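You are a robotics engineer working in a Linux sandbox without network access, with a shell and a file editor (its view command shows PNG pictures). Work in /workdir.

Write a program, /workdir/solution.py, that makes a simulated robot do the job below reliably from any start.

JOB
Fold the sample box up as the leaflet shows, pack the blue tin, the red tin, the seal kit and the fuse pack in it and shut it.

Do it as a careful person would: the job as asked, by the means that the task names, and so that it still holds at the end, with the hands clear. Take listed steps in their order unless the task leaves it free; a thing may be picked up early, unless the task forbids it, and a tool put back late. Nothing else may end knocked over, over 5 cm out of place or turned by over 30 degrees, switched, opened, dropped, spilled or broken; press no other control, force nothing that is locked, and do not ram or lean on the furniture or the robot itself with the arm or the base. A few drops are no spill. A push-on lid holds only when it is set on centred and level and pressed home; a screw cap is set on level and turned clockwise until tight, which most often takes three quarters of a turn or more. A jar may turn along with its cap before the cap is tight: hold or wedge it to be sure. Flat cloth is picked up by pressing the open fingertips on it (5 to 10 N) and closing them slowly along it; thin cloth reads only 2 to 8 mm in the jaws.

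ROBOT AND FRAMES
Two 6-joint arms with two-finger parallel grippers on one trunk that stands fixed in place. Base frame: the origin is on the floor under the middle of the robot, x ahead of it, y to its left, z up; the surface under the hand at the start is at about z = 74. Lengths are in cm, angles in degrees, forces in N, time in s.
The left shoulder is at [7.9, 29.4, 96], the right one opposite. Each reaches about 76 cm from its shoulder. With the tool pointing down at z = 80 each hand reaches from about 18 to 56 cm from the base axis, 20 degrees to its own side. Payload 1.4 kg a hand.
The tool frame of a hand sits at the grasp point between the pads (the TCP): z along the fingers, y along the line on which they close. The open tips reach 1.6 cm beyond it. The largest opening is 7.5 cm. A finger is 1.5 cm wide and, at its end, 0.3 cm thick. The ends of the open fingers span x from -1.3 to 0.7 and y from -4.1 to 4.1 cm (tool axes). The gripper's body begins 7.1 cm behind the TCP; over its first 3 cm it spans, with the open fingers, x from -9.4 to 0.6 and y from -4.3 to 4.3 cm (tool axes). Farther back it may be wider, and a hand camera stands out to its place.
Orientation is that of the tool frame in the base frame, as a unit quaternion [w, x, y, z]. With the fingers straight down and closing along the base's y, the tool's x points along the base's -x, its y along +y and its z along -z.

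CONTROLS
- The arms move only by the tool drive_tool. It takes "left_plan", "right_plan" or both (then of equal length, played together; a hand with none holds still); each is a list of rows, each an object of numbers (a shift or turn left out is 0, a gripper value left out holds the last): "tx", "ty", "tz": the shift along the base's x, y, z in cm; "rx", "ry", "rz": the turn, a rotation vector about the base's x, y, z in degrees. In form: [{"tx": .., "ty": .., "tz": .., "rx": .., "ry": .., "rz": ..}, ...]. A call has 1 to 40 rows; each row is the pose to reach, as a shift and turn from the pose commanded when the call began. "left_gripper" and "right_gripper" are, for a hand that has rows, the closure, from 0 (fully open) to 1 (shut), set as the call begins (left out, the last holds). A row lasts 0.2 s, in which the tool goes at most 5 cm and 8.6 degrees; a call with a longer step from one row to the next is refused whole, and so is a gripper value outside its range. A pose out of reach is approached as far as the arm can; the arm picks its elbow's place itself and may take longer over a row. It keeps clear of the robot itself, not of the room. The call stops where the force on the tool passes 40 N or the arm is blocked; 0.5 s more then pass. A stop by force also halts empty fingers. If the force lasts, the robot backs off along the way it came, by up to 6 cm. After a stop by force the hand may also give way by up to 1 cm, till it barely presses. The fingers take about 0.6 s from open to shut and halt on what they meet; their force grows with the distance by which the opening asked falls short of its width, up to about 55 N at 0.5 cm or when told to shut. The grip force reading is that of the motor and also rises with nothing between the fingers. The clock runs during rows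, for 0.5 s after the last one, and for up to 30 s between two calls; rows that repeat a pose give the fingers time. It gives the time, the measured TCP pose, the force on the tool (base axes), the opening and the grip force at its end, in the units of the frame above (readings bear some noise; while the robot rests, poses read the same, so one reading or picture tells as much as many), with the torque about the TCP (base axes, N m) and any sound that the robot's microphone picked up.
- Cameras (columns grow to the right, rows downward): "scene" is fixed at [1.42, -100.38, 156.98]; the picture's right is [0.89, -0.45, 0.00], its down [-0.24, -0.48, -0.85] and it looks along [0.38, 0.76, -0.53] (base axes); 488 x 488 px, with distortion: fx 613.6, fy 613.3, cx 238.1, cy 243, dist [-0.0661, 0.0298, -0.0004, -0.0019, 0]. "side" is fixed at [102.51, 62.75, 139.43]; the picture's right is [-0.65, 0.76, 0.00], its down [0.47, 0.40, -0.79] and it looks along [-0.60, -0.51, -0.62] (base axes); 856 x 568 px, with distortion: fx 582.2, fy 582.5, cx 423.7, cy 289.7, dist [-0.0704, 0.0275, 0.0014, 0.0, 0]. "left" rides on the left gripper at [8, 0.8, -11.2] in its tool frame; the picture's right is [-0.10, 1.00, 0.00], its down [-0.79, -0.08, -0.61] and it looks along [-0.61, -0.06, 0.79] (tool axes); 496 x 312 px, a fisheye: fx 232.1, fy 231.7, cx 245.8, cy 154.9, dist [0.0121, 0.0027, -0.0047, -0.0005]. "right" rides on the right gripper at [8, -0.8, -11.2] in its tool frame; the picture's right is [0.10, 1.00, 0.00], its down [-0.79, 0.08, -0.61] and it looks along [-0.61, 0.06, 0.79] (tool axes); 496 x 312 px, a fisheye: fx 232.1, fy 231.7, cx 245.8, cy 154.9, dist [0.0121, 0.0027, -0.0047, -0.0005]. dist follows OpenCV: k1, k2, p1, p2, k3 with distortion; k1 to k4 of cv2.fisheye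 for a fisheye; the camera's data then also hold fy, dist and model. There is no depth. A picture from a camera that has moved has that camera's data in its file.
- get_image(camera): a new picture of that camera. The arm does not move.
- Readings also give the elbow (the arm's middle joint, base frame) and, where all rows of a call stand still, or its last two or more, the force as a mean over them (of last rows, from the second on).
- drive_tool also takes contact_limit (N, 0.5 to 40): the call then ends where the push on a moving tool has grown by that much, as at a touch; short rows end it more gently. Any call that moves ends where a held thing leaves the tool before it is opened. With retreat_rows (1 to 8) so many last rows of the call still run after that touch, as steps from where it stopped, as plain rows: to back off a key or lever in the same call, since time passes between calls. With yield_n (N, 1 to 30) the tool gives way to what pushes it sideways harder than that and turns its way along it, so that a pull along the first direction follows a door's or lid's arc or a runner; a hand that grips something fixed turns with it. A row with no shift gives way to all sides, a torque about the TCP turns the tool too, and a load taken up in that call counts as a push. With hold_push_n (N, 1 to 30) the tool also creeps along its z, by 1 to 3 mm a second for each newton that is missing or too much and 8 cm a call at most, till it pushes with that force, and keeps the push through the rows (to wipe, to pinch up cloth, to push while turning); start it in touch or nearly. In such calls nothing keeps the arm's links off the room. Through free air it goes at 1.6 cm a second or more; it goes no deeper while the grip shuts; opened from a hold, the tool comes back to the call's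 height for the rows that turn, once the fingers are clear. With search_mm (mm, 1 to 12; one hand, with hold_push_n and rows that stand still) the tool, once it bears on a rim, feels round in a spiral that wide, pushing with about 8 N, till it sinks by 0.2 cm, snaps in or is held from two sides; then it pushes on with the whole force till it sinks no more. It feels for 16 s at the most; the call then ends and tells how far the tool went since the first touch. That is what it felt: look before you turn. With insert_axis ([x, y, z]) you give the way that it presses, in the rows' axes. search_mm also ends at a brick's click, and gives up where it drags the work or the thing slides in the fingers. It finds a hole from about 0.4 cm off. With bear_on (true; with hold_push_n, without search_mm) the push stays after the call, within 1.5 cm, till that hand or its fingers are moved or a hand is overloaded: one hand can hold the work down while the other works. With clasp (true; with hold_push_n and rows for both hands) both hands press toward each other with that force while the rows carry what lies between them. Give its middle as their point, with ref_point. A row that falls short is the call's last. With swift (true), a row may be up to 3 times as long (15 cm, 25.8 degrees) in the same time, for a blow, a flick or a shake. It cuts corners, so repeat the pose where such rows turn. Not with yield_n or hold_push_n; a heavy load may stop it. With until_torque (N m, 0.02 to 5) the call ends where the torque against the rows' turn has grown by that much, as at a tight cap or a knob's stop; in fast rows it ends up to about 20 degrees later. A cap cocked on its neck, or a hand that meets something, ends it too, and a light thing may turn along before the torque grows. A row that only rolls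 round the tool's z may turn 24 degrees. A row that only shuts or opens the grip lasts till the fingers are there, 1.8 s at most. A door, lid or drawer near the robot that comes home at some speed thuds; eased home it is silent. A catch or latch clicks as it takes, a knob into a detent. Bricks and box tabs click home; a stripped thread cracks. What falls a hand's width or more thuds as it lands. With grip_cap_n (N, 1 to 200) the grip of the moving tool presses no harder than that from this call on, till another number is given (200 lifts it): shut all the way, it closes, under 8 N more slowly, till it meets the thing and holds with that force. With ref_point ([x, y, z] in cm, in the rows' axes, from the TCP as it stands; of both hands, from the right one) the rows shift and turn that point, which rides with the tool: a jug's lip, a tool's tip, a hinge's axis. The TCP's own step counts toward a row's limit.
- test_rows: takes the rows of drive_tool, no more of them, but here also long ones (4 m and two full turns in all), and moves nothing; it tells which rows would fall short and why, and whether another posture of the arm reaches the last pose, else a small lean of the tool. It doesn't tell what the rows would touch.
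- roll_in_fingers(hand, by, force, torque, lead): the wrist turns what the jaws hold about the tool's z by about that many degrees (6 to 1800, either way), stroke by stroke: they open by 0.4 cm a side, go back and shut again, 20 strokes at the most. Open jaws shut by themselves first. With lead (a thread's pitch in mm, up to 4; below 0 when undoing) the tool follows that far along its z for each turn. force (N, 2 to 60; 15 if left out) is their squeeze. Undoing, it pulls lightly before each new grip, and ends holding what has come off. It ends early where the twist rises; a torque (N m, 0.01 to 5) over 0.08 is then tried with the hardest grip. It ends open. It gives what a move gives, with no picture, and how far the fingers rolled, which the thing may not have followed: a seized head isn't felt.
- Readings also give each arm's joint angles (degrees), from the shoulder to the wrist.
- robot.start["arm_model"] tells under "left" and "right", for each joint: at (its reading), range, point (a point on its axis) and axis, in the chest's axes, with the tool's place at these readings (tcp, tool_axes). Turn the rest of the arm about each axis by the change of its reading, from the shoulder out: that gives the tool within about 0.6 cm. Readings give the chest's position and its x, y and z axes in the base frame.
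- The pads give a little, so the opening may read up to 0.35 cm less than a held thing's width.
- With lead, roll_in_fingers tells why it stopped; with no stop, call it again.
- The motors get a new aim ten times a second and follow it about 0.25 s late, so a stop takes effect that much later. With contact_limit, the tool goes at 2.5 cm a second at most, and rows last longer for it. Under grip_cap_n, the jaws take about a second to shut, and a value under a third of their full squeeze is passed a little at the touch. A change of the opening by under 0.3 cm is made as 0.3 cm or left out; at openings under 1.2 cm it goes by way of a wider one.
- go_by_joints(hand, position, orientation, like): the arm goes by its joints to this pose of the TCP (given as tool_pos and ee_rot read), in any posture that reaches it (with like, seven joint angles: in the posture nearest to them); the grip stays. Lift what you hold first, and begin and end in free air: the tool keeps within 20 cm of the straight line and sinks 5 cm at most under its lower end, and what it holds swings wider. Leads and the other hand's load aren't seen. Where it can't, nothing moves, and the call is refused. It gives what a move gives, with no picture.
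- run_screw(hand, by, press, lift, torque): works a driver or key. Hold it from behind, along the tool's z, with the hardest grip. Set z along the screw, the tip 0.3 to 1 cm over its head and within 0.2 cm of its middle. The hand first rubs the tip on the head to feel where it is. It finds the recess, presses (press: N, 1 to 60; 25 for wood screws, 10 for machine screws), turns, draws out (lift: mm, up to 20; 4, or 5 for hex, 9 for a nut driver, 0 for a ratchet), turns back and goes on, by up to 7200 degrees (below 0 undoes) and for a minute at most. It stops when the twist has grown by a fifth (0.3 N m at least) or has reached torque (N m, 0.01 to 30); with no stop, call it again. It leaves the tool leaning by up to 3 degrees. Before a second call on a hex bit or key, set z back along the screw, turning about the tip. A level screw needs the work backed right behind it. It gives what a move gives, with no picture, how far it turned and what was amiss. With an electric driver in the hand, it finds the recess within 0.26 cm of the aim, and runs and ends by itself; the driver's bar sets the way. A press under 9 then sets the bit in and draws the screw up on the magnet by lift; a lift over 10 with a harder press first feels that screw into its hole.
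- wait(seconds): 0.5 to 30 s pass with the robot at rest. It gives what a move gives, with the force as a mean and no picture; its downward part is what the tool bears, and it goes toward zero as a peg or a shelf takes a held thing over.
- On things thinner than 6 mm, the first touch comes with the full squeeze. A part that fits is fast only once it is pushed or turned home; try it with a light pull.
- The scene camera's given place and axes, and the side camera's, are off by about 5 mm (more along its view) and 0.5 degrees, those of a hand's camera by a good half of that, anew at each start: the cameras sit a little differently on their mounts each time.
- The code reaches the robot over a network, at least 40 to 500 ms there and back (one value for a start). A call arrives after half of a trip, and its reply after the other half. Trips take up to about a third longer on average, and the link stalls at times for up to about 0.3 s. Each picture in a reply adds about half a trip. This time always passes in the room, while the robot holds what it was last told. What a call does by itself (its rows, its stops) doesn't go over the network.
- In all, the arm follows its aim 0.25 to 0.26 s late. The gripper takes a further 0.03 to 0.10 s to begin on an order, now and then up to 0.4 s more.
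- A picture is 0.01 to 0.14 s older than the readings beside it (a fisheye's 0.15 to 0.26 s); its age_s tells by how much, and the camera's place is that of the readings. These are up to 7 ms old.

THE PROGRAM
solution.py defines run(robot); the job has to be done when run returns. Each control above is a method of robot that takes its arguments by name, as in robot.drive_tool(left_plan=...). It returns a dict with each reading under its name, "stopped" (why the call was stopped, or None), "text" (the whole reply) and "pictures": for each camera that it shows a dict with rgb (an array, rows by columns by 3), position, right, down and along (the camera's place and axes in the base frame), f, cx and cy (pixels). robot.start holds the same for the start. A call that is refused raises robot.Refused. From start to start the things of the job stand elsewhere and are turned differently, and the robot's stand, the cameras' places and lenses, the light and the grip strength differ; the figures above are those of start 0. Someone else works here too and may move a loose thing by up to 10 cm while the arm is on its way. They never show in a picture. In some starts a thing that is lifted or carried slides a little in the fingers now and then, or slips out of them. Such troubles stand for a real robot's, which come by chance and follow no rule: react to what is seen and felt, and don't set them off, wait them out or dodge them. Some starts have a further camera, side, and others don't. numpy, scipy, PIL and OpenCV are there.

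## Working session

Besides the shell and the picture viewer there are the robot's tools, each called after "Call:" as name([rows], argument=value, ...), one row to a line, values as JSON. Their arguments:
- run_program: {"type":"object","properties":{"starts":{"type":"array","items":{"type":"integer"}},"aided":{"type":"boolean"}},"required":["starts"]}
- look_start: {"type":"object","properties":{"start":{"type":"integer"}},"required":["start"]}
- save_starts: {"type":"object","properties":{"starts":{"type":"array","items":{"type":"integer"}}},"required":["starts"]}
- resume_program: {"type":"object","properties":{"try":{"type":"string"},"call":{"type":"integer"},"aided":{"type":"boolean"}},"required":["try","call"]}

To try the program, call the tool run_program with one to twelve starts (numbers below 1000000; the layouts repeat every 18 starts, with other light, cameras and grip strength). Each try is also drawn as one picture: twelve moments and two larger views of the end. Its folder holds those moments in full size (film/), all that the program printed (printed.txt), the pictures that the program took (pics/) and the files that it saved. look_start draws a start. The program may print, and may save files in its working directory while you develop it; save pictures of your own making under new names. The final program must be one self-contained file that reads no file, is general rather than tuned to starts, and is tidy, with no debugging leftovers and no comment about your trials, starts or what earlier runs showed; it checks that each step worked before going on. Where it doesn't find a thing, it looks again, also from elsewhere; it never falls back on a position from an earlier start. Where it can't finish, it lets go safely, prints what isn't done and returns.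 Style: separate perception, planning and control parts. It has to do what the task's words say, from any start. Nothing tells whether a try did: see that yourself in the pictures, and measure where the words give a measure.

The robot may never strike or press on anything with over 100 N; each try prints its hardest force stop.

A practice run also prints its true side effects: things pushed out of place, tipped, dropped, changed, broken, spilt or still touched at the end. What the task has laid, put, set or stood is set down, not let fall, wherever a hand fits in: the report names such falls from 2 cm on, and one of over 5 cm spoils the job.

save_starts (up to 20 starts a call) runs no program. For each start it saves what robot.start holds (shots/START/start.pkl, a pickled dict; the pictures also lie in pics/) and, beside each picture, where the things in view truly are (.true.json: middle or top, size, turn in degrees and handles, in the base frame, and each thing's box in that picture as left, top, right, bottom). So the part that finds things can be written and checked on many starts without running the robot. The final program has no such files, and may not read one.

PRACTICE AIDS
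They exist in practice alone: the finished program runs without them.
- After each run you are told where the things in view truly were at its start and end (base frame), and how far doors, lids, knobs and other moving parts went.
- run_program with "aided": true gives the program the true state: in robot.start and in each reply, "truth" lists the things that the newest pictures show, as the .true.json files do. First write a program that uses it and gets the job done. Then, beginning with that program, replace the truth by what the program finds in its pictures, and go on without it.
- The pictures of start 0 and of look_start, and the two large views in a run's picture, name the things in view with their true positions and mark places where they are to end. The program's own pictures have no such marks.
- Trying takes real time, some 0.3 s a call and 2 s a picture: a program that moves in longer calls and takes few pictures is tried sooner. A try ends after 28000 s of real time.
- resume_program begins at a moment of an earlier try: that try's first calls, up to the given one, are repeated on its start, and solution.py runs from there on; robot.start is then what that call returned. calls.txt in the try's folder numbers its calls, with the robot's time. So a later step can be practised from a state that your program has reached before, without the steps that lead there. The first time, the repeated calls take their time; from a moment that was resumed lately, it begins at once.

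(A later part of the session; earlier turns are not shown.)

```bash
cd /workdir; cat src/2_perception.py; cat dev/t1.py
```

```text
# =============================================================================
# Perception
# =============================================================================

class View:
    """A picture with its camera, and what each pixel seems to show.

    slack tells how far the camera's place (cm) and direction (degrees) may be off.
    """

    def __init__(self, picture, slack):
        self.lens = {key: picture[key] for key in ('f', 'fy', 'cx', 'cy', 'dist', 'model')}
        self.position = np.array(picture['position'], float)
        self.axes = np.array([picture[key] for key in ('right', 'down', 'along')], float).T
        self.slack = np.repeat(slack, 3)
        rgb = cv2.GaussianBlur(picture['rgb'].astype(np.float32), (0, 0), 0.7)
        red, green, blue = np.log(rgb + 8).transpose(2, 0, 1)
        warmth, greenness, value = red - blue, green - (red + blue) / 2, rgb.max(2)
        bluish = (abs(warmth + 0.33) < 0.2) & (abs(greenness - 0.02) < 0.06) & (value > 80)
        table = [np.median(a[bluish]) for a in (warmth, greenness, value)] if bluish.sum() > 1500 else (-0.3, 0.02, 170)
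        self.warmth, self.greenness, self.value = warmth - table[0], greenness - table[1], value / table[2]
        self.lit = self.value > 0.4
        self.table = self.lit & (abs(self.warmth) < 0.2) & (abs(self.greenness) < 0.06)
        self.card = self.lit & (self.warmth > 0.5) & (abs(self.greenness - 0.05) < 0.11)
        self.contrast = (rgb[..., 0] - rgb[..., 2]) / table[2]
        self.card_votes = (1.3 * self.card - 0.7 * self.table - 0.3 * self.lit).astype(np.float32)[::2, ::2].copy()

    def moved(self, step):
        view = copy.copy(self)
        view.position, view.axes = self.position + step[:3], turn(step[3:]) @ self.axes
        return view

    def project(self, points):
        x, y, z = np.moveaxis((points - self.position) @ self.axes, -1, 0)
        k = self.lens['dist']
        if self.lens['model'] == 'fisheye':
            r = np.hypot(x, y) + 1e-9
            angle = np.arctan2(r, z)
            a2 = np.minimum(angle ** 2, 2.2)
            scale = angle * (1 + a2 * (k[0] + a2 * (k[1] + a2 * (k[2] + a2 * k[3])))) / r
            a, b = x * scale, y * scale
        else:
            x, y = x / np.maximum(z, 1), y / np.maximum(z, 1)
            r2 = x * x + y * y
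            scale = 1 + r2 * (k[0] + r2 * (k[1] + r2 * k[4]))
            a = x * scale + 2 * k[2] * x * y + k[3] * (r2 + 2 * x * x)
            b = y * scale + k[2] * (r2 + 2 * y * y) + 2 * k[3] * x * y
        return np.clip(np.stack([self.lens['f'] * a + self.lens['cx'], self.lens['fy'] * b + self.lens['cy']], -1), -9e3, 9e3)

    def from_above(self, image, height):
        """An image of this view laid over the grid of the table, as if all it shows were at that height."""
        return sample(image, self.project(GRID + Z * height))

    def cover(self, outlines, scale=1):
        """The pixels that these outlines cover."""
        pixels = np.split(self.project(np.vstack(outlines)) / scale, np.cumsum([len(o) for o in outlines])[:-1])
        return paint(self.lit[::scale, ::scale].shape, pixels)

    def colour(self, name):
        """The pixels that have the colour of a thing."""
        warmth, greenness = self.warmth, self.greenness
        return (self.value > 0.3) & {
            'blue tin': (warmth + 2 * greenness < -0.27) & (warmth < -0.08),
            'red tin': (warmth > 0.5) & (greenness < -0.1),
            'seal kit': (greenness > 0.13) & (warmth < 0.55) & (warmth + greenness > 0.25),
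            'fuse pack': (warmth > 0.55) & (greenness > 0.02)}[name]


CELL = 0.5
GRID = np.stack(np.meshgrid(np.arange(8, 90, CELL), np.arange(-72, 72, CELL), [TABLE], indexing='ij'), -1)[:, :, 0]


def on_grid(points):
    """Column and row of places on the grid of the table."""
    return (np.asarray(points)[..., 1::-1] - GRID[0, 0, 1::-1]) / CELL


def sample(image, pixels):
    pixels = np.asarray(pixels, np.float32)
    flat = pixels if pixels.ndim == 3 else pixels.reshape(1, -1, 2)
    return cv2.remap(image.astype(np.float32), flat[..., 0], flat[..., 1], cv2.INTER_LINEAR).reshape(pixels.shape[:-1])


def paint(shape, polygons):
    mask = np.zeros(shape, np.uint8)
    for polygon in polygons:
        cv2.fillPoly(mask, [np.round(polygon * 16).astype(np.int32)], 1, shift=4)
    return mask


def distance_to(mask):
    """For each cell of the grid, how far the nearest cell of a mask is."""
    return cv2.distanceTransform(np.uint8(mask == 0), cv2.DIST_L2, 5) * CELL


def climb(state, score, steps, halvings=3):
    """Pattern search for the state with the best score."""
    best = score(state)
    for level in range(halvings + 1):
        for _ in range(12):
            before = best
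            for name, step in steps.items():
                for sign in (1, -1):
                    other = state.but({name: state[name] + sign * step / 2 ** level})
                    value = score(other)
                    if value > best:
                        state, best = other, value
                        break
            if best == before:
                break
    return state, best


# --- the box -----------------------------------------------------------------

Fit = namedtuple('Fit', 'box doubt moves information support')


def overlap(box, views):
    """How well the box covers the card in the views."""
    outlines = box.outlines()
    return sum(cv2.sumElems(view.card_votes * view.cover(outlines, 2))[0] for view in views)


def search_box(box, views, spread):
    """Coarse search for the place and for the angles that are in doubt; spread gives the doubt of each."""
    def score(other):
        return overlap(other, views) - 3 * sum(((other[name] - box[name]) / spread[name]) ** 2 for name in spread)

    steps = {name: min(doubt, 4 if name in 'xy' else 8) for name, doubt in spread.items()}
    found = climb(box, score, {name: step for name, step in steps.items() if name not in CREASES}, 2)[0]
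    for name in CREASES:
        if spread.get(name, 0) > 8:
            angles = box[name] + np.arange(-2.5 * spread[name], 2.5 * spread[name], 5)
            found = max([found] + [found.but({name: a}) for a in angles if -3 < a < 130], key=score)
    return climb(found, score, steps, 2)[0]


def _edges():
    points, directions, panels = [], [], []
    for index, panel in enumerate(PANELS.values()):
        p, d = along_outline(panel.outline, 0.7)
        middle = (p + np.roll(p, -1, 0)) / 2
        points, directions, panels = points + [middle], directions + [d], panels + [index] * len(p)
    return np.vstack(points), np.vstack(directions), np.array(panels)


EDGE_POINTS, EDGE_DIRECTIONS, EDGE_PANELS = _edges()
Matches = namedtuple('Matches', 'points panels normals pixels expected')


def place_points(box, points, panels):
    frames = box.panel_frames()
    axes, origins = np.array([f[0] for f in frames])[panels], np.array([f[1] for f in frames])[panels]
    return np.einsum('nij,nj->ni', axes, points) + origins


def match_outline(box, view, reach):
    """For points on the box's outline in a view, the nearby pixels where the card really ends."""
    def pixels_of(points):
        return view.project(place_points(box, points, EDGE_PANELS))

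    middle = pixels_of(EDGE_POINTS)
    normals = unit(pixels_of(EDGE_POINTS + 0.1 * EDGE_DIRECTIONS) - middle)[:, ::-1] * [1, -1]
    covered = view.cover(box.outlines())
    ahead, behind = (sample(covered, middle + normals * side * 2.5) for side in (1, -1))
    normals *= np.where(ahead < behind, 1, -1)[:, None]
    face = np.sign(((pixels_of(EDGE_POINTS + Z * CARD / 2) - middle) * normals).sum(1))
    points = EDGE_POINTS + Z * CARD / 2 * face[:, None]
    pixels = pixels_of(points)
    free = (abs(ahead - behind) > 0.9) & (sample(covered, pixels + 5 * normals) < 0.1)
    keep = free & (sample(view.lit, pixels + 3 * normals) > 0.9) & (sample(view.lit, pixels - 3 * normals) > 0.9)
    points, panels, normals, pixels = points[keep], EDGE_PANELS[keep], normals[keep], pixels[keep]
    if not keep.any():
        return Matches(points, panels, normals, pixels, 0)
    offsets = np.arange(-reach - 3, reach + 3.1, 0.5)
    line = pixels[:, None] + normals[:, None] * offsets[:, None]
    contrast, card, lit = (sample(image, line) for image in (view.contrast, view.card, view.lit))
    drop = contrast[:, 4:-8] - contrast[:, 8:-4]
    drop *= (card[:, :-12] > 0.5) & (card[:, 12:] < 0.5) & (lit[:, 12:] > 0.9) & (lit[:, 9:-3] > 0.9)
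    best = np.clip((drop / (1 + 0.5 * (offsets[6:-6] / reach) ** 2)).argmax(1), 1, drop.shape[1] - 2)
    before, peak, after = (drop[np.arange(len(best)), best + i] for i in (-1, 0, 1))
    good = (peak > 0.08) & (peak >= np.maximum(before, after))
    shift = offsets[6:-6][best] + 0.25 * (before - after) / np.minimum(before - 2 * peak + after, -1e-6)
    return Matches(points[good], panels[good], normals[good], (pixels + normals * shift[:, None])[good], len(good))


def refine_box(box, views, spread, expected=None, reaches=(8, 5, 3, 3)):
    """Fit the box's outline to the views, letting each camera move within its slack."""
    names, count = list(spread), len(spread)
    stiffness = np.concatenate([list(spread.values())] + [view.slack for view in views]) ** -2.0
    prior = np.r_[[(expected or box)[name] for name in names], np.zeros(6 * len(views))]
    state = np.r_[[box[name] for name in names], np.zeros(6 * len(views))]

    def unpack(state):
        return box.but(zip(names, state)), [v.moved(m) for v, m in zip(views, state[count:].reshape(-1, 6))]

    def misses(state):
        guess, cameras = unpack(state)
        return np.concatenate([((view.project(place_points(guess, m.points, m.panels)) - m.pixels) * m.normals).sum(1)
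                               for view, m in zip(cameras, matches)])

    for reach in reaches:
        guess, cameras = unpack(state)
        matches = [match_outline(guess, view, reach) for view in cameras]
        miss = misses(state)
        slope = np.stack([(misses(state + 0.02 * e) - miss) / 0.02 for e in np.eye(len(state))], 1)
        for _ in range(4):
            weight = 0.5 / (1 + (miss * 4 / reach) ** 2)
            information = slope.T @ (slope * weight[:, None])
            step = np.linalg.solve(information + np.diag(stiffness), slope.T @ (weight * miss) + stiffness * (state - prior))
            state, miss = state - step, miss - slope @ step
    doubt = dict(zip(names, np.sqrt(np.diag(np.linalg.inv(information + np.diag(stiffness))))))
    support = (abs(miss) < 1.5).sum() / max(40, sum(m.expected for m in matches))
    return Fit(unpack(state)[0], doubt, state[count:].reshape(-1, 6), information, support)


def fit_box(box, views, spread):
    return refine_box(search_box(box, views, spread), views, spread, box)


def fit_camera(box, view):
    """How the camera of a view has to move so that the flat blank lies where it is seen."""
    seen, _ = climb(box, lambda other: overlap(other, [view]), {'x': 2, 'y': 2, 'yaw': 3}, 2)
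    spin = vec(0, 0, box['yaw'] - seen['yaw'])
    shift = box.world(NONE) + turn(spin) @ (view.position - seen.world(NONE)) - view.position
    loose = view.moved(np.r_[shift, spin])
    loose.slack = np.repeat((2.0, 6.0), 3)
    fit = refine_box(box, [loose], {}, reaches=(20, 14, 9, 6, 4, 3, 3))
    total = turn_of(turn(fit.moves[0, 3:]) @ turn(spin))
    return fit._replace(moves=np.r_[shift + fit.moves[0, :3], total])


def find_blank(views):
    """Where the flat blank lies, from views in which it may be anywhere."""
    votes = sum(view.from_above(1.0 * view.card - view.table - 0.3 * (view.lit & ~view.card), CARD) for view in views)
    votes = np.clip(votes, -1, 1)
    best = None
    for yaw in range(0, 360, 4):
        shape = paint((161, 161), [o[:, 1::-1] / CELL + 80 for o in Box.flat(0, 0, yaw).outlines()])
        rim = cv2.dilate(shape, np.ones((7, 7))) - shape
        score = cv2.filter2D(votes, -1, shape.astype(np.float32) - rim, borderType=cv2.BORDER_CONSTANT)
        cell = np.unravel_index(score.argmax(), score.shape)
        if best is None or score[cell] > best[0]:
            best = score[cell], Box.flat(*GRID[cell][:2], yaw)
    spread = {'x': 3, 'y': 3, 'yaw': 6}
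    middle = best[1].world(V * 7.8)
    about = Box.flat(*(2 * middle - best[1].world(NONE))[:2], best[1]['yaw'] + 180)
    return max((refine_box(box, views, spread, reaches=(20, 14, 9, 6, 4, 3)) for box in (best[1], about)),
               key=lambda fit: fit.support)


# --- the things and the table ------------------------------------------------

def thing_votes(view, name, box):
    """For each pixel, how much it speaks for a thing on the table and how much against."""
    beside_box = cv2.dilate(view.cover(box.outlines()), np.ones((5, 5))) == 0
    own = view.colour(name) & (beside_box | (name != 'fuse pack'))
    label = (view.value > 1) & (abs(view.warmth - 0.35) < 0.2) & ~own
    return own, (own + 0.5 * label - (view.table & ~own)).astype(np.float32)


def disc(inner, outer):
    r = np.hypot(*np.mgrid[-14:15, -14:15]) * CELL
    kernel = ((r >= inner) & (r < outer)).astype(np.float32)
    return kernel / kernel.sum()


def spot_thing(name, views, box, near=None):
    """The likeliest place of a thing on the table, or None: a patch of its colour with table around it."""
    scores = []
    for view in views:
        own, votes = thing_votes(view, name, box)
        colour, body = (cv2.filter2D(view.from_above(a, 1.3), -1, disc(0, 2.7)) for a in (own, votes))
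        around = cv2.filter2D(view.from_above(view.table, 0), -1, disc(4.5, 6.5))
        scores.append(np.clip(colour * 4, 0, 1) * np.clip(body, 0, 1) * np.clip(around * 2, 0, 1))
    score = np.sum(scores, 0) * (abs(GRID[..., 1]) < 64)
    if near is not None:
        score *= norm(GRID[..., :2] - near.foot[:2]) < 14
    cell = np.unravel_index(score.argmax(), score.shape)
    return Thing(name=name, x=GRID[cell][0], y=GRID[cell][1], z=TABLE, yaw=0.0) if score[cell] > 0.25 else None


def fit_thing(thing, views, votes):
    """Fit a thing's outline to votes in the views; gives it, and the share of its outline that they bear out."""
    def tally(other):
        total = area = 0
        for view, image in zip(views, votes):
            hull = cv2.convexHull(view.project(other.corners()).astype(np.float32))[:, 0]
            corner, size = hull.min(0) - 1, np.minimum(np.ptp(hull, axis=0) + 2, 200)
            fine = np.moveaxis(np.mgrid[:size[1]:0.5, :size[0]:0.5][::-1], 0, -1)
            inside = paint(fine.shape[:2], [(hull - corner) * 2]) > 0
            total, area = total + sample(image, fine + corner)[inside].sum(), area + inside.sum()
        return total, area

    steps = {'x': 0.8, 'y': 0.8} if thing.kind.round else {'x': 0.8, 'y': 0.8, 'yaw': 12}
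    starts = [thing] if thing.kind.round else [thing.but(yaw=thing['yaw'] + a) for a in (0, 45, 90, 135)]
    found = max((climb(start, lambda other: tally(other)[0], steps) for start in starts), key=lambda f: f[1])[0]
    total, area = tally(found)
    return found, total / area


def find_thing(name, views, box, near=None):
    thing = spot_thing(name, views, box, near)
    if thing is None:
        return None
    return fit_thing(thing, views, [thing_votes(view, name, box)[1] for view in views])[0]


def find_table(views, box, things):
    """The cells of the grid that are table top, with or without the box and the things on them."""
    bare = np.max([view.from_above(view.table, 0) for view in views], 0) > 0.5
    taken = paint(bare.shape, [on_grid(outline) for outline in box.outlines()])
    top = bare | (distance_to(taken) < 1.5)
    for thing in things:
        top |= norm(GRID[..., :2] - thing.foot[:2]) < thing.radius + 2
    top = cv2.morphologyEx(np.uint8(top), cv2.MORPH_CLOSE, np.ones((3, 3)))
    top = cv2.morphologyEx(top, cv2.MORPH_OPEN, np.ones((5, 5)))
    parts = cv2.connectedComponents(top)[1]
    top = parts == parts[tuple(np.int32(on_grid(box.world(NONE))[::-1]))]
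    share = (bare & top).sum(1) / np.maximum(1, (distance_to(taken) > 1.5)[:, abs(GRID[0, :, 1]) < 45].sum(1))
    edge = GRID[np.argmax(share > 0.3), 0, 0]
    return top & (GRID[..., 0] >= edge), edge


import sys,time,pickle,json; sys.path.insert(0,'/workdir/dev')
from cam import truth,start
exec(open('/workdir/src/1_model.py').read()+open('/workdir/src/2_perception.py').read())
np.set_printoptions(precision=2,suppress=True,linewidth=200)
T=[]
for i in range(18):
    s=start(i); t=truth(i); t0=time.time()
    vs={k:View(p,(1.,3.) if k in('left','right') else (.6,.5)) for k,p in s['pictures'].items()}
    if len(sys.argv)>1: vs.pop('side')
    views=list(vs.values()); f=find_blank(views); b=f.box; tb=t['sample box']; t1=time.time()
    views=[v.moved(m) for v,m in zip(views,f.moves)]
    out=[]; th=[]
    for n in THINGS:
        x=find_thing(n,views,b)
        if x is None: out.append('none'); continue
        th.append(x); out.append('%.1f/%d'%(norm(x.foot[:2]-t[n]['centre'][:2]),0 if x.kind.round else (x['yaw']-t[n]['yaw']+90)%180-90))
    top,edge=find_table(views,b,th); T.append(np.pad(top*200,2,constant_values=90).astype(np.uint8))
    print(i,vec(b['x']-tb['centre'][0],b['y']-tb['centre'][1],wrap(b['yaw']-tb['yaw'])),round(f.support,2),[round(fit_camera(b,v).support,2) for v in vs.values()],out,edge,'%.1f %.1f'%(t1-t0,time.time()-t1))
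cv2.imwrite('/tmp/w/a.png',np.vstack([np.hstack(T[i:i+6]) for i in range(0,18,6)])[::2,::2])
```

```bash
cd /workdir/dev; cat kin.py ctl.py rig.py
```

```text
import numpy as np
from scipy.spatial.transform import Rotation as Rot
def rotv(v): return Rot.from_rotvec(np.radians(np.asarray(v,float))).as_matrix()
def rvec(R): return np.degrees(Rot.from_matrix(R).as_rotvec())
def R_of(q): return Rot.from_quat([q[1],q[2],q[3],q[0]]).as_matrix()
def q_of(R):
    q=Rot.from_matrix(R).as_quat(); return [float(q[3]),float(q[0]),float(q[1]),float(q[2])]
DOWN=np.diag([-1.,1,-1])
def axis_rot(a,deg):
    t=np.radians(deg); c,s=np.cos(t),np.sin(t); x,y,z=a; C=1-c
    return np.array([[c+x*x*C,x*y*C-z*s,x*z*C+y*s],[y*x*C+z*s,c+y*y*C,y*z*C-x*s],[z*x*C-y*s,z*y*C+x*s,c+z*z*C]])
class Chain:
    def __init__(s,start,hand):
        m=start['arm_model'][hand]; C=np.array(start['chest axes'],float).T; o=np.array(start['chest position'],float)
        s.idx=[i for i,a in enumerate(m['axis']) if np.linalg.norm(a)>.5]
        s.q0=np.array(m['at'])[s.idx]; s.lim=np.array(m['range'])[s.idx]
        s.pts=np.array(m['point'])[s.idx]@C.T+o; ax=np.array(m['axis'])[s.idx]@C.T; s.ax=ax/np.linalg.norm(ax,axis=1)[:,None]
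        s.p0=C@m['tcp']+o; s.R0=Rot.from_matrix(C@np.array(m['tool_axes']).T).as_matrix()
    def fk(s,q,full=False):
        R=np.eye(3); t=np.zeros(3); P=[];A=[]
        for p,a,d in zip(s.pts,s.ax,q-s.q0):
            P.append(R@p+t); A.append(R@a)
            Q=axis_rot(a,d); t=t+R@(p-Q@p); R=R@Q
        p=R@s.p0+t
        return (p,R@s.R0,np.array(P),np.array(A)) if full else (p,R@s.R0)
    def jac(s,q):
        p,R,P,A=s.fk(q,True)
        return p,R,np.vstack([np.cross(A,p-P).T*np.pi/180,A.T])
    def prep(s):
        P=s.pts; s.head0=np.arctan2(*(P[1]-P[0])[1::-1]); f=np.array([np.cos(s.head0),np.sin(s.head0),0])
        w=P[5]+s.ax[5]*((P[4]-P[5])@s.ax[5]); s.wrist=s.R0.T@(w-s.p0)
        links=np.array([P[2]-P[1],P[3]-P[2],w-P[3]]); s.len=np.linalg.norm(links,axis=1); s.a0=np.arctan2(links@f,links[:,2])%(2*np.pi)
        s.a0[0]=np.arctan2(links[0]@f,links[0,2]); s.r0=(P[1]-P[0])@f
    def ik(s,p,R,q=None):
        if not hasattr(s,'wrist'): s.prep()
        w=p+R@s.wrist-s.pts[0]; head=np.arctan2(w[1],w[0]); f=np.array([np.cos(head),np.sin(head),0])
        a3=np.arctan2(R[:,2]@f,R[2,2])%(2*np.pi); l1,l2,l3=s.len
        r=w@f-s.r0-l3*np.sin(a3); z=w[2]+s.pts[0,2]-s.pts[1,2]-l3*np.cos(a3); d=np.hypot(r,z)
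        bend=np.arccos(np.clip((d*d-l1*l1-l2*l2)/(2*l1*l2),-1,1)); a1=np.arctan2(r,z)-np.arctan2(l2*np.sin(bend),l1+l2*np.cos(bend))
        A=np.array([a1,a1+bend,a3])-s.a0; dq=np.degrees(np.r_[((head-s.head0+np.pi)%(2*np.pi)-np.pi)*s.ax[0,2],A[0],np.diff(A),0,0])
        M=(axis_rot(s.ax[0],dq[0])@axis_rot(s.ax[1],dq[1:4].sum())).T@R@s.R0.T
        ang=lambda a,b,n:np.degrees(np.arctan2(np.cross(a,b)@n,a@b))
        dq[4]=ang(s.ax[5],M@s.ax[5],s.ax[4]); dq[5]=ang(M.T@s.ax[4],s.ax[4],s.ax[5])
        q=s.q0+dq; q[5]=(q[5]+180)%360-180
        return q,max(0,d-l1-l2)
    def margin(s,q): return float(np.minimum(q-s.lim[:,0],s.lim[:,1]-q).min())
import numpy as np, pickle, os, cv2
from kin import *
from model import *
from cam import *
from scipy.optimize import least_squares
np.set_printoptions(precision=2,suppress=True,linewidth=200)
LOG=open('log.txt','a')
JL=open('joints.txt','a')
def log(*a): print(*a,file=LOG,flush=True)
COMP=np.array([0,.08,0,.85,.4,0])
def gtorque(ch,q):
    p,R,P,Ax=ch.fk(q,True)
    com=[(P[0],0),((P[1]+P[2])/2,1.47),((P[2]+P[3])/2,.98),((P[3]+P[4])/2,.47),(P[5],.4),(p+R@[-4.4,0,-9.5],.7)]
    return np.array([sum(np.cross((c-P[j])/100,[0,0,-9.81*m])@Ax[j] for c,m in com[j:]) for j in range(6)])
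FING=[((.5,4.1,1.12),(0,1,.2)),((.5,4.185,.72),(0,1,.2)),((.5,4.295,.12),(0,1,.2)),((.5,4.4,-.48),(0,1,.2)),((.5,4.53,-1.),(0,1,.25)),
      ((.5,3.94,1.58),(0,0,1)),((.05,3.8,1.43),(0,-1,.25)),((-.67,3.8,1.19),(0,-1,.2)),((-1.17,3.8,.69),(0,-1,.15))]
def fit_mount(c,p,R):
    P=np.array([np.array(a)*[1,s,1] for s in(1,-1) for a,n in FING])@R.T+p; N=np.array([np.array(n)*[1,s,1] for s in(1,-1) for a,n in FING])@R.T
    val=cv2.GaussianBlur(np.clip(c['rgb'].max(2),50,130).astype(np.float32),(0,0),.6)
    m=project(c,P); n=project(c,P+.05*N)-m; n/=np.linalg.norm(n,axis=1)[:,None]
    J=np.stack([(project(c,P-R[:,k]*.01)-m)/.01 for k in range(3)],-1)
    G=np.mgrid[-.9:.91:.06,-.9:.91:.06,-.9:.91:.06].reshape(3,-1).T; xy=m+np.einsum('pik,gk->gpi',J,G)
    sc=np.nan_to_num(sample(val,xy+1.2*n)-sample(val,xy-1.2*n)); wt=np.ones(len(P)); wt[[5,14]]=3
    d=G[(sc@wt).argmax()]
    for _ in range(3):
        m=project(c,P-R@d); s=np.arange(-3,3.1,.25); V=sample(val,m[:,None]+n[:,None]*s[None,:,None]); g=np.clip(np.diff(V,axis=1),0,None)**2
        off=(g*(s[1:]-.125)).sum(1)/(g.sum(1)+1e-6); A=np.einsum('pi,pik->pk',n,J); d=d+np.linalg.lstsq(A*wt[:,None],off*wt,rcond=None)[0]
    return d,off.std()
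class Rig:
    def __init__(s,robot):
        s.r=robot; s.last=robot.start; s.n=0; s.truth={}
        s.ch={h:Chain(robot.start,h) for h in ('left','right')}
        s.cmd={h:s.read(h) for h in s.ch}; s.off={h:np.zeros(6) for h in s.ch}; s.mount={h:np.zeros(6) for h in s.ch}
        s.note(robot.start); s.n=0; s.dxy=np.zeros(3)
    def save(s,name):
        d={k:v for k,v in s.__dict__.items() if k not in('r','last')}; pickle.dump(d,open(name+'.pkl','wb')); print('ckpt',name,s.n)
    @classmethod
    def load(c,robot,path):
        s=c.__new__(c); s.__dict__.update(pickle.load(open(path,'rb'))); s.r=robot; s.last=robot.start; return s
    def note(s,r):
        s.n+=1
        if 'left_tool_pos' in r: s.last=r
        for t in r.get('truth',[]): s.truth[t['name']]=t
        return r
    def read(s,h): return np.array(s.last[h+'_tool_pos'],float),R_of(s.last[h+'_ee_rot'])
    def q(s,h): return np.array(s.last[h+'_joint angles'])[s.ch[h].idx]
    def force(s,h): return np.array(s.last[h+'_ft_force'])
    def gap(s,h): return s.last[h+'_finger_gap']
    def err(s,h,q): return s.ch[h].jac(q)[2]@(s.off[h]+COMP*gtorque(s.ch[h],q))
    def pose(s,h):
        p,R=s.read(h); d=s.err(h,s.q(h)); return p+d[:3],rotv(d[3:])@R
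    def aim(s,h):
        p,R=s.cmd[h]; d=s.err(h,s.ch[h].ik(p,R,s.q(h))[0]); return p+d[:3],rotv(d[3:])@R
    def rows(s,h,way,step=4.,turn=7.5):
        p,R=s.cmd[h]; out=[]; q=s.q(h); ch=s.ch[h]
        for p1,R1 in way:
            pt,Rt=np.array(p1,float),R1; p1=pt
            for _ in range(2):
                q,e=ch.ik(p1,R1,q); d=s.err(h,q); p1,R1=pt-d[:3],rotv(-d[3:])@Rt
            if e>.1 or ch.margin(q)<2: log('REACH',h,pt,round(e,2),q)
            w=rvec(R1@R.T); n=max(1,int(np.ceil(max(np.linalg.norm(p1-p)/step,np.linalg.norm(w)/turn))))
            out+=[(p+(p1-p)*i/n,rotv(w*i/n)@R) for i in range(1,n+1)]; p,R=p1,R1
        return out
    def play(s,plans,grips={},**kw):
        n=max(len(v) for v in plans.values()); plans={h:v+[v[-1]]*(n-len(v)) for h,v in plans.items()}
        for i in range(0,n,40):
            a=dict(kw)
            for h,v in plans.items():
                p,R=s.cmd[h]
                a[h+'_plan']=[dict(zip(('tx','ty','tz','rx','ry','rz'),map(float,np.r_[p1-p,rvec(R1@R.T)]))) for p1,R1 in v[i:i+40]]
                if h in grips: a[h+'_gripper']=float(grips[h])
            r=s.note(s.r.drive_tool(**a))
            extra=[l for l in r['text'].split('\n') if not l.startswith(('t:','left_','right_','chest','left joints','right joints'))]
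            if extra: log('  TEXT',r['t'],[l.replace('hand out of reach, approached as far as the arm can','SHORT')[:170] for l in extra])
            short=any('out of reach' in l for l in extra)
            for h,v in plans.items(): s.cmd[h]=s.read(h) if r['stopped'] or h+' hand out of reach' in r['text'] else v[i:i+40][-1]
            for h in plans:
                if not(r['stopped'] or short): print(h,*s.ch[h].ik(*s.cmd[h])[0],*s.ch[h].ik(*s.read(h))[0],*r[h+'_ft_force'],*r[h+'_ft_torque'],file=JL,flush=True)
            if r['stopped'] or short: break
        return r
    def move(s,h,way,grip=None,step=4.,turn=7.5,**kw):
        return s.play({h:s.rows(h,way,step,turn)},{} if grip is None else {h:grip},**kw)
    def grip(s,h,gap,n=3,**kw): return s.play({h:[s.cmd[h]]*n},{h:1-gap/7.5},**kw)
    def pic(s,c):
        r=s.note(s.r.get_image(camera=c)); return r['pictures'][c]
    def park(s,h):
        p,R=s.aim(h); sg=1 if h=='left' else -1
        s.move(h,[(np.array([p[0],p[1],max(p[2],88)]),R),(np.array([30.,sg*38,95.]),DOWN)])
    def calibrate(s):
        b=s.truth['sample box']; c=np.array(b['centre']); yaw=b['yaw']
        for h,o,sg in (('right','left',-1),('left','right',1)):
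            s.park(o)
            D=[]
            for dx,dy,z,rz,rx,ry in ((-1,6*sg+6,90,-10*sg,0,0),(0,4*sg+6,88,-80*sg,-15*sg,0),(2,5*sg+6,86,10*sg,-20*sg,0),(4,sg*2+6,90,-30*sg,0,-15)):
                R=rotv([rx,ry,0])@rotv([0,0,rz])@DOWN; p=np.array([c[0]+dx,c[1]+dy,z])
                while s.ch[h].margin(s.ch[h].ik(p,R)[0])<6: p+=[-.7,.5*sg,-.1]
                s.move(h,[(p,R),(p,R)]); pic=s.pic(h); d,H,rms,good,_,_=fit_flat(pic,c,yaw); p,R=s.read(h); mt,e=fit_mount(pic,p,R)
                q=s.q(h); D.append(dict(d=d,H=H,p=p,R=R,J=s.ch[h].jac(q)[2],g=gtorque(s.ch[h],q),c=np.array(pic['position']),mt=mt))
                
            mt=np.median([x['mt'] for x in D],0)
            def f(z):
                out=[]
                for x in D:
                    d=x['J']@(z[:6]+COMP*x['g']); pc=x['p']+d[:3]+rotv(d[3:])@(x['c']-x['p']+x['R']@z[6:9])
                    e=np.r_[pc-x['c'],d[3:]+x['R']@z[9:12]]-x['d']
                    C=np.linalg.inv(x['H'])*.5+np.diag([.07]*3+[.12]*3)**2; out.append(np.linalg.solve(np.linalg.cholesky(C),e))
                return np.r_[np.concatenate(out),z[:6]/[.6,1,1,2,2,1.5],(z[6:9]-mt)/.07,z[9:12]/.3]
            r=least_squares(f,np.zeros(12)); s.off[h]=r.x[:6]; s.mount[h]=r.x[6:]; log('calib',h,r.x,round(r.cost,1))
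        s.park(h)
    # box frame
    def setbox(s):
        b=s.truth['sample box']; s.o=np.array([b['centre'][0],b['centre'][1],74.]); s.B=rotv([0,0,b['yaw']])
    def W(s,p): return s.o+s.B@np.asarray(p,float)
    def T(s,tip,R,at=(.3,0,1.55)):
        R=s.B@R; return s.W(tip)-R@np.asarray(at,float),R
    def tip(s,h,at=(.3,0,1.55)):
        p,R=s.pose(h); return s.B.T@(p+R@np.asarray(at,float)-s.o)
    def state(s,tag='',cams=()):
        seen={t['name'] for t in s.last.get('truth',[])}
        for c in cams:
            s.pic(c); seen|={t['name'] for t in s.last.get('truth',[])}
        b=s.truth['sample box']
        log(tag,'n',s.n,'t',s.last.get('t'),b['centre'],b['yaw'],b['tilt'],{k[11:].replace('left ','-').replace('right ','+'):round(t['now']) for k,t in sorted(s.truth.items()) if 'now' in t and k in seen and abs(t['now'])>.5})
def ori(yaw=0,lean_u=0,lean_v=0):
    """fingers down, turned by yaw, tips leaning toward +u / +v"""
    return rotv([lean_v,-lean_u,0])@rotv([0,0,yaw])@DOWN

def oriv(yaw=0,lean_u=0,lean_v=0):
    """pitched toward v first, then rocked about v"""
    return rotv([0,-lean_u,0])@rotv([lean_v,0,0])@rotv([0,0,yaw])@DOWN
import numpy as np, pickle, os, cv2, glob
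from collections import namedtuple
from kin import *
from model import *
from cam import *
from ctl import log, gtorque, COMP, fit_mount
from scipy.optimize import least_squares
np.set_printoptions(precision=2,suppress=True,linewidth=200)
KP=np.radians([80,80,80,10,10,10])
TIP=np.array([.6,0,1.6]); UP=np.array([0,0,1.]); ZERO=np.zeros(3)
V=lambda *a:np.array(a,float)
def unit(a): a=np.asarray(a,float); return a/np.linalg.norm(a)
HULL=np.array([[.6,4.1,1.6],[.6,-4.1,1.6],[.6,7,-7],[.6,-7,-7],[-9.4,5,-6],[-9.4,-5,-6],[9.5,0,-11.2],[-4.4,4,-18],[-4.4,-4,-18],[0,0,-18],[-8.8,0,-18]])
class Way(namedtuple('Way','p R F T')):
    def shifted(s,d): return s._replace(p=s.p+d)
def way(p,R): return Way(np.asarray(p,float),R,ZERO,ZERO)
def blend(a,b,f):
    R=rotv(rvec(b.R@a.R.T)*f)@a.R; ta,tb=a.p+a.R@TIP,b.p+b.R@TIP
    return Way(ta+(tb-ta)*f-R@TIP,R,a.F+(b.F-a.F)*f,a.T+(b.T-a.T)*f)
class Frame:
    def __init__(s,xy,yaw,flip):
        s.o=V(xy[0],xy[1],74); s.flip=flip; s.yaw=yaw; s.B=rotv([0,0,yaw])@np.diag([flip,1,1.])
    def W(s,p): return s.o+s.B@np.asarray(p,float)
    def local(s,p): return s.B.T@(p-s.o)
    def way(s,tip,along,cam,finger=None,push=ZERO,twist=ZERO):
        """finger: offset of the meant tip from the middle (box axes)"""
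        z=s.B@unit(along); x=s.B@np.asarray(cam,float); x=unit(x-z*(x@z)); R=np.stack([x,np.cross(z,x),z],1)
        t=s.W(tip); p=t-R@TIP-(ZERO if finger is None else s.B@finger); F=s.B@np.asarray(push,float)
        return Way(p,R,F,np.cross((t-p)/100,F)+s.flip*s.B@np.asarray(twist,float))
class Arm:
    def __init__(s,rig,h):
        s.g=rig; s.h=h; s.ch=Chain(rig.last,h); s.off=np.zeros(6); s.mount=np.zeros(6); s.sg=1 if h=='left' else -1
        s.sync()
    def rd(s,k): return s.g.last[s.h+'_'+k]
    def read(s): return V(*s.rd('tool_pos')),R_of(s.rd('ee_rot'))
    def sync(s): s.cmd=s.read(); s.at=None; s.at=way(*s.pose())
    @property
    def gap(s): return s.rd('finger_gap')
    @property
    def F(s): return V(*s.rd('ft_force'))
    def bias(s,q): return s.off+COMP*gtorque(s.ch,q)
    def pose(s):
        q=s.ch.ik(*s.read())[0]; return s.ch.fk(q+s.bias(q)-COMP*s.load(q,getattr(s,'at',None)))
    def load(s,q,w):
        if w is None or not(w.F.any() or w.T.any()): return np.zeros(6)
        J=s.ch.jac(q)[2]; return J[:3].T@w.F*(180/np.pi/100)+J[3:].T@w.T
    def tip(s,y=0): p,R=s.pose(); return p+R@(TIP+[0,y,0])
    def joints(s,w):
        q,short=s.ch.ik(w.p,w.R); tau=s.load(q,w)
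        q=q-s.bias(q)+COMP*tau; return q,q+tau/KP,short
    def check(s,w):
        q,qc,short=s.joints(w); p,R=s.ch.fk(qc); H=p+HULL@R.T; low=H[:,2]<100
        return min(s.ch.margin(q),s.ch.margin(qc),q[2]-12,3*((H[low,0].min() if low.any() else 99)-16))-100*short,np.linalg.norm(p-w.p)
    def margin(s,w): return s.check(w)[0]
    def rows(s,ways,step,turn):
        out=[]; a=s.at; last=s.cmd
        for b in ways:
            if s.margin(b)<2: log('REACH',s.h,b.p,s.joints(b))
            end=s.ch.fk(s.joints(b)[1])
            n=max(1,int(np.ceil(max(np.linalg.norm(end[0]-last[0])/step,np.linalg.norm(rvec(end[1]@last[1].T))/turn))))
            for i in range(1,n+1):
                w=blend(a,b,i/n); p,R=s.ch.fk(s.joints(w)[1]) if s.ch.ik(w.p,w.R)[1]==0 else (w.p,w.R)
                d=rvec(R@last[1].T); m=max(1,int(np.ceil(max(np.linalg.norm(p-last[0])/4.9,np.linalg.norm(d)/8.4))))
                out+=[(last[0]+(p-last[0])*k/m,rotv(d*k/m)@last[1],w) for k in range(1,m+1)]; last=(p,R)
            a=b
        return out
    def move(s,*ways,gap=None,step=4.,turn=7.5,**kw): return s.g.play({s.h:s.rows(ways,step,turn)},{} if gap is None else {s.h:gap},**kw)
    def grip(s,gap,n=1,**kw): return s.g.play({s.h:[(*s.cmd,s.at)]*n},{s.h:gap},**kw)
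    def servo(s,w,tol=.25,n=3,most=25,gain=.8,**kw):
        s.move(w,**kw)
        for _ in range(n):
            p,R=s.pose(); e=np.r_[w.p-p,rvec(w.R@R.T)]
            if np.linalg.norm(w.p+w.R@TIP-p-R@TIP)<tol: break
            q=s.ch.ik(w.p,w.R)[0]; J=s.ch.jac(q)[2]; Jm=J*np.r_[[180/np.pi/100]*3,[1]*3][:,None]
            C=J[:3]@np.diag(1/KP+COMP)@Jm[:3].T; F=w.F+gain*np.linalg.solve(C+np.eye(3)*.05,w.p+w.R@TIP-p-R@TIP)
            F=F*min(1,most/np.linalg.norm(F)); w=w._replace(F=F,T=w.T+np.cross(w.R@TIP/100,F-w.F)); s.move(w,w)
        return w
    def lift(s,z,**kw):
        p,R=s.pose(); return s.move(way(p,R),way([p[0],p[1],max(p[2],z)],R),**kw)
    def park(s,gap=7.5):
        p,R=s.pose(); s.move(way([p[0],p[1],max(p[2],86)],R),way([30.,s.sg*38,95.],DOWN),gap=gap)
class Stop(Exception): pass
class Rig:
    strict=True
    def __init__(s,robot):
        s.r=robot; s.last=robot.start; s.truth={}; s.n=0; s.note(robot.start); s.n=0
        s.arm={h:Arm(s,h) for h in ('left','right')}; s.setbox()
    def __getstate__(s): return {k:v for k,v in s.__dict__.items() if k not in('r','last')}
    def note(s,r):
        s.n+=1
        if 'left_tool_pos' in r: s.last=r
        for t in r.get('truth',[]): s.truth[t['name']]=dict(t,n=s.n)
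        return r
    def play(s,plans,gaps={},**kw):
        n=max(len(v) for v in plans.values()); plans={h:v+[v[-1]]*(n-len(v)) for h,v in plans.items()}
        for i in range(0,n,40):
            a=dict(kw)
            for h,v in plans.items():
                p,R=s.arm[h].cmd
                a[h+'_plan']=[dict(zip(('tx','ty','tz','rx','ry','rz'),map(float,np.r_[p1-p,rvec(R1@R.T)]))) for p1,R1,_ in v[i:i+40]]
                if h in gaps: a[h+'_gripper']=float(np.clip(1-gaps[h]/7.5,0,1))
            r=s.note(s.r.drive_tool(**a))
            extra=[l for l in r['text'].split('\n') if not l.startswith(('t:','left_','right_','chest','left joints','right joints','stops so'))]
            if extra: log('  TEXT',r['t'],[l.replace('hand out of reach, approached as far as the arm can','SHORT')[:170] for l in extra])
            bad=False
            for h,v in plans.items():
                if r['stopped'] or h+' hand out of reach' in r['text']: s.arm[h].sync(); bad=True
                else: e=v[i:i+40][-1]; s.arm[h].cmd=e[:2]; s.arm[h].at=e[2]
            if bad:
                if s.strict and 'left the tool' not in r['text']: raise Stop()
                return False
        return True
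    def pic(s,c): return s.note(s.r.get_image(camera=c))['pictures'][c]
    def calibrate(s):
        b=s.truth['sample box']; c=np.array(b['centre']); yaw=b['yaw']
        for h,o,sg in (('right','left',-1),('left','right',1)):
            s.arm[o].park(); A=s.arm[h]; D=[]; k=6*s.f.flip
            for dx,dy,z,rz,rx,ry in ((-1,6*sg+k,90,-10*sg,0,0),(0,4*sg+k,88,-80*sg,-15*sg,0),(2,5*sg+k,86,10*sg,-20*sg,0),(4,sg*2+k,90,-30*sg,0,-15)):
                R=rotv([rx,ry,0])@rotv([0,0,rz])@DOWN; p=np.array([c[0]+dx,c[1]+dy,z])
                while A.margin(way(p,R))<6: p+=[-.7,.5*sg,-.1]
                A.move(way(p,R),way(p,R)); pic=s.pic(h); d,H,rms,good,_,_=fit_flat(pic,c,yaw); p,R=A.read(); mt,e=fit_mount(pic,p,R)
                q=A.ch.ik(p,R)[0]; D.append(dict(d=d,H=H,p=p,R=R,J=A.ch.jac(q)[2],g=gtorque(A.ch,q),c=np.array(pic['position']),mt=mt))
            mt=np.median([x['mt'] for x in D],0)
            def f(z):
                out=[]
                for x in D:
                    d=x['J']@(z[:6]+COMP*x['g']); pc=x['p']+d[:3]+rotv(d[3:])@(x['c']-x['p']+x['R']@z[6:9])
                    e=np.r_[pc-x['c'],d[3:]+x['R']@z[9:12]]-x['d']
                    C=np.linalg.inv(x['H'])*.5+np.diag([.07]*3+[.12]*3)**2; out.append(np.linalg.solve(np.linalg.cholesky(C),e))
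                return np.r_[np.concatenate(out),z[:6]/[.6,1,1,2,2,1.5],(z[6:9]-mt)/.07,z[9:12]/.3]
            r=least_squares(f,np.zeros(12)); A.off=r.x[:6]; A.mount=r.x[6:]; A.at=way(*A.pose()); log('calib',h,r.x,round(r.cost,1))
        A.park()
    def setbox(s):
        b=s.truth['sample box']; s.f=Frame(b['centre'],b['yaw'],1 if abs(b['yaw'])<90 else -1)
        s.front,s.back=[s.arm[h] for h in ('right','left')[::s.f.flip]]
        return s.f
    def angles(s):
        seen={t['name'] for t in s.last.get('truth',[])}
        return {k[11:].replace('left ','-').replace('right ','+').replace(' wall','').replace('lid ','').replace('front ','f').replace('back ','b'):round(t['now']) for k,t in sorted(s.truth.items()) if 'now' in t and k in seen and abs(t['now'])>.5}
    def st(s,tag='',A=None,only=None):
        b=s.truth["sample box"]; a=s.angles(); x=''
        if only: a={k:v for k,v in a.items() if any(o in k for o in only)}
        if A:
            p,R=A.pose(); f=Frame(b['centre'],b['yaw'],s.f.flip)
            x=f'tip {f.local(A.tip())} err {np.linalg.norm(A.at.p-p):.1f} {np.linalg.norm(rvec(A.at.R@R.T)):.0f} F {np.round(-f.B.T@A.F)} gap {A.gap:.2f} {A.rd("finger_force"):.0f}'
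        log(tag,x,b['centre'],b['yaw'],b['tilt'] or '',str(a).replace("'",''))
def stages(robot,todo,src=None):
    """todo: [(name,fn)], src: (try, name of last stage done)"""
    if src:
        g=pickle.load(open(f'/workdir/runs/{src[0]}/{src[1]}.pkl','rb')); g.r=robot; g.last=robot.start
        pickle.dump(g,open(src[1]+'.pkl','wb'))
    else: g=Rig(robot)
    for name,fn in todo:
        log('==',name)
        try: fn(g)
        except Stop: g.st('STOP'); [g.pic(c) for c in('side','scene')]; return
        pickle.dump(g,open(name+'.pkl','wb')); print('ckpt',name,g.n); log('ckpt',name,g.n,'t',g.last.get('t'))
```

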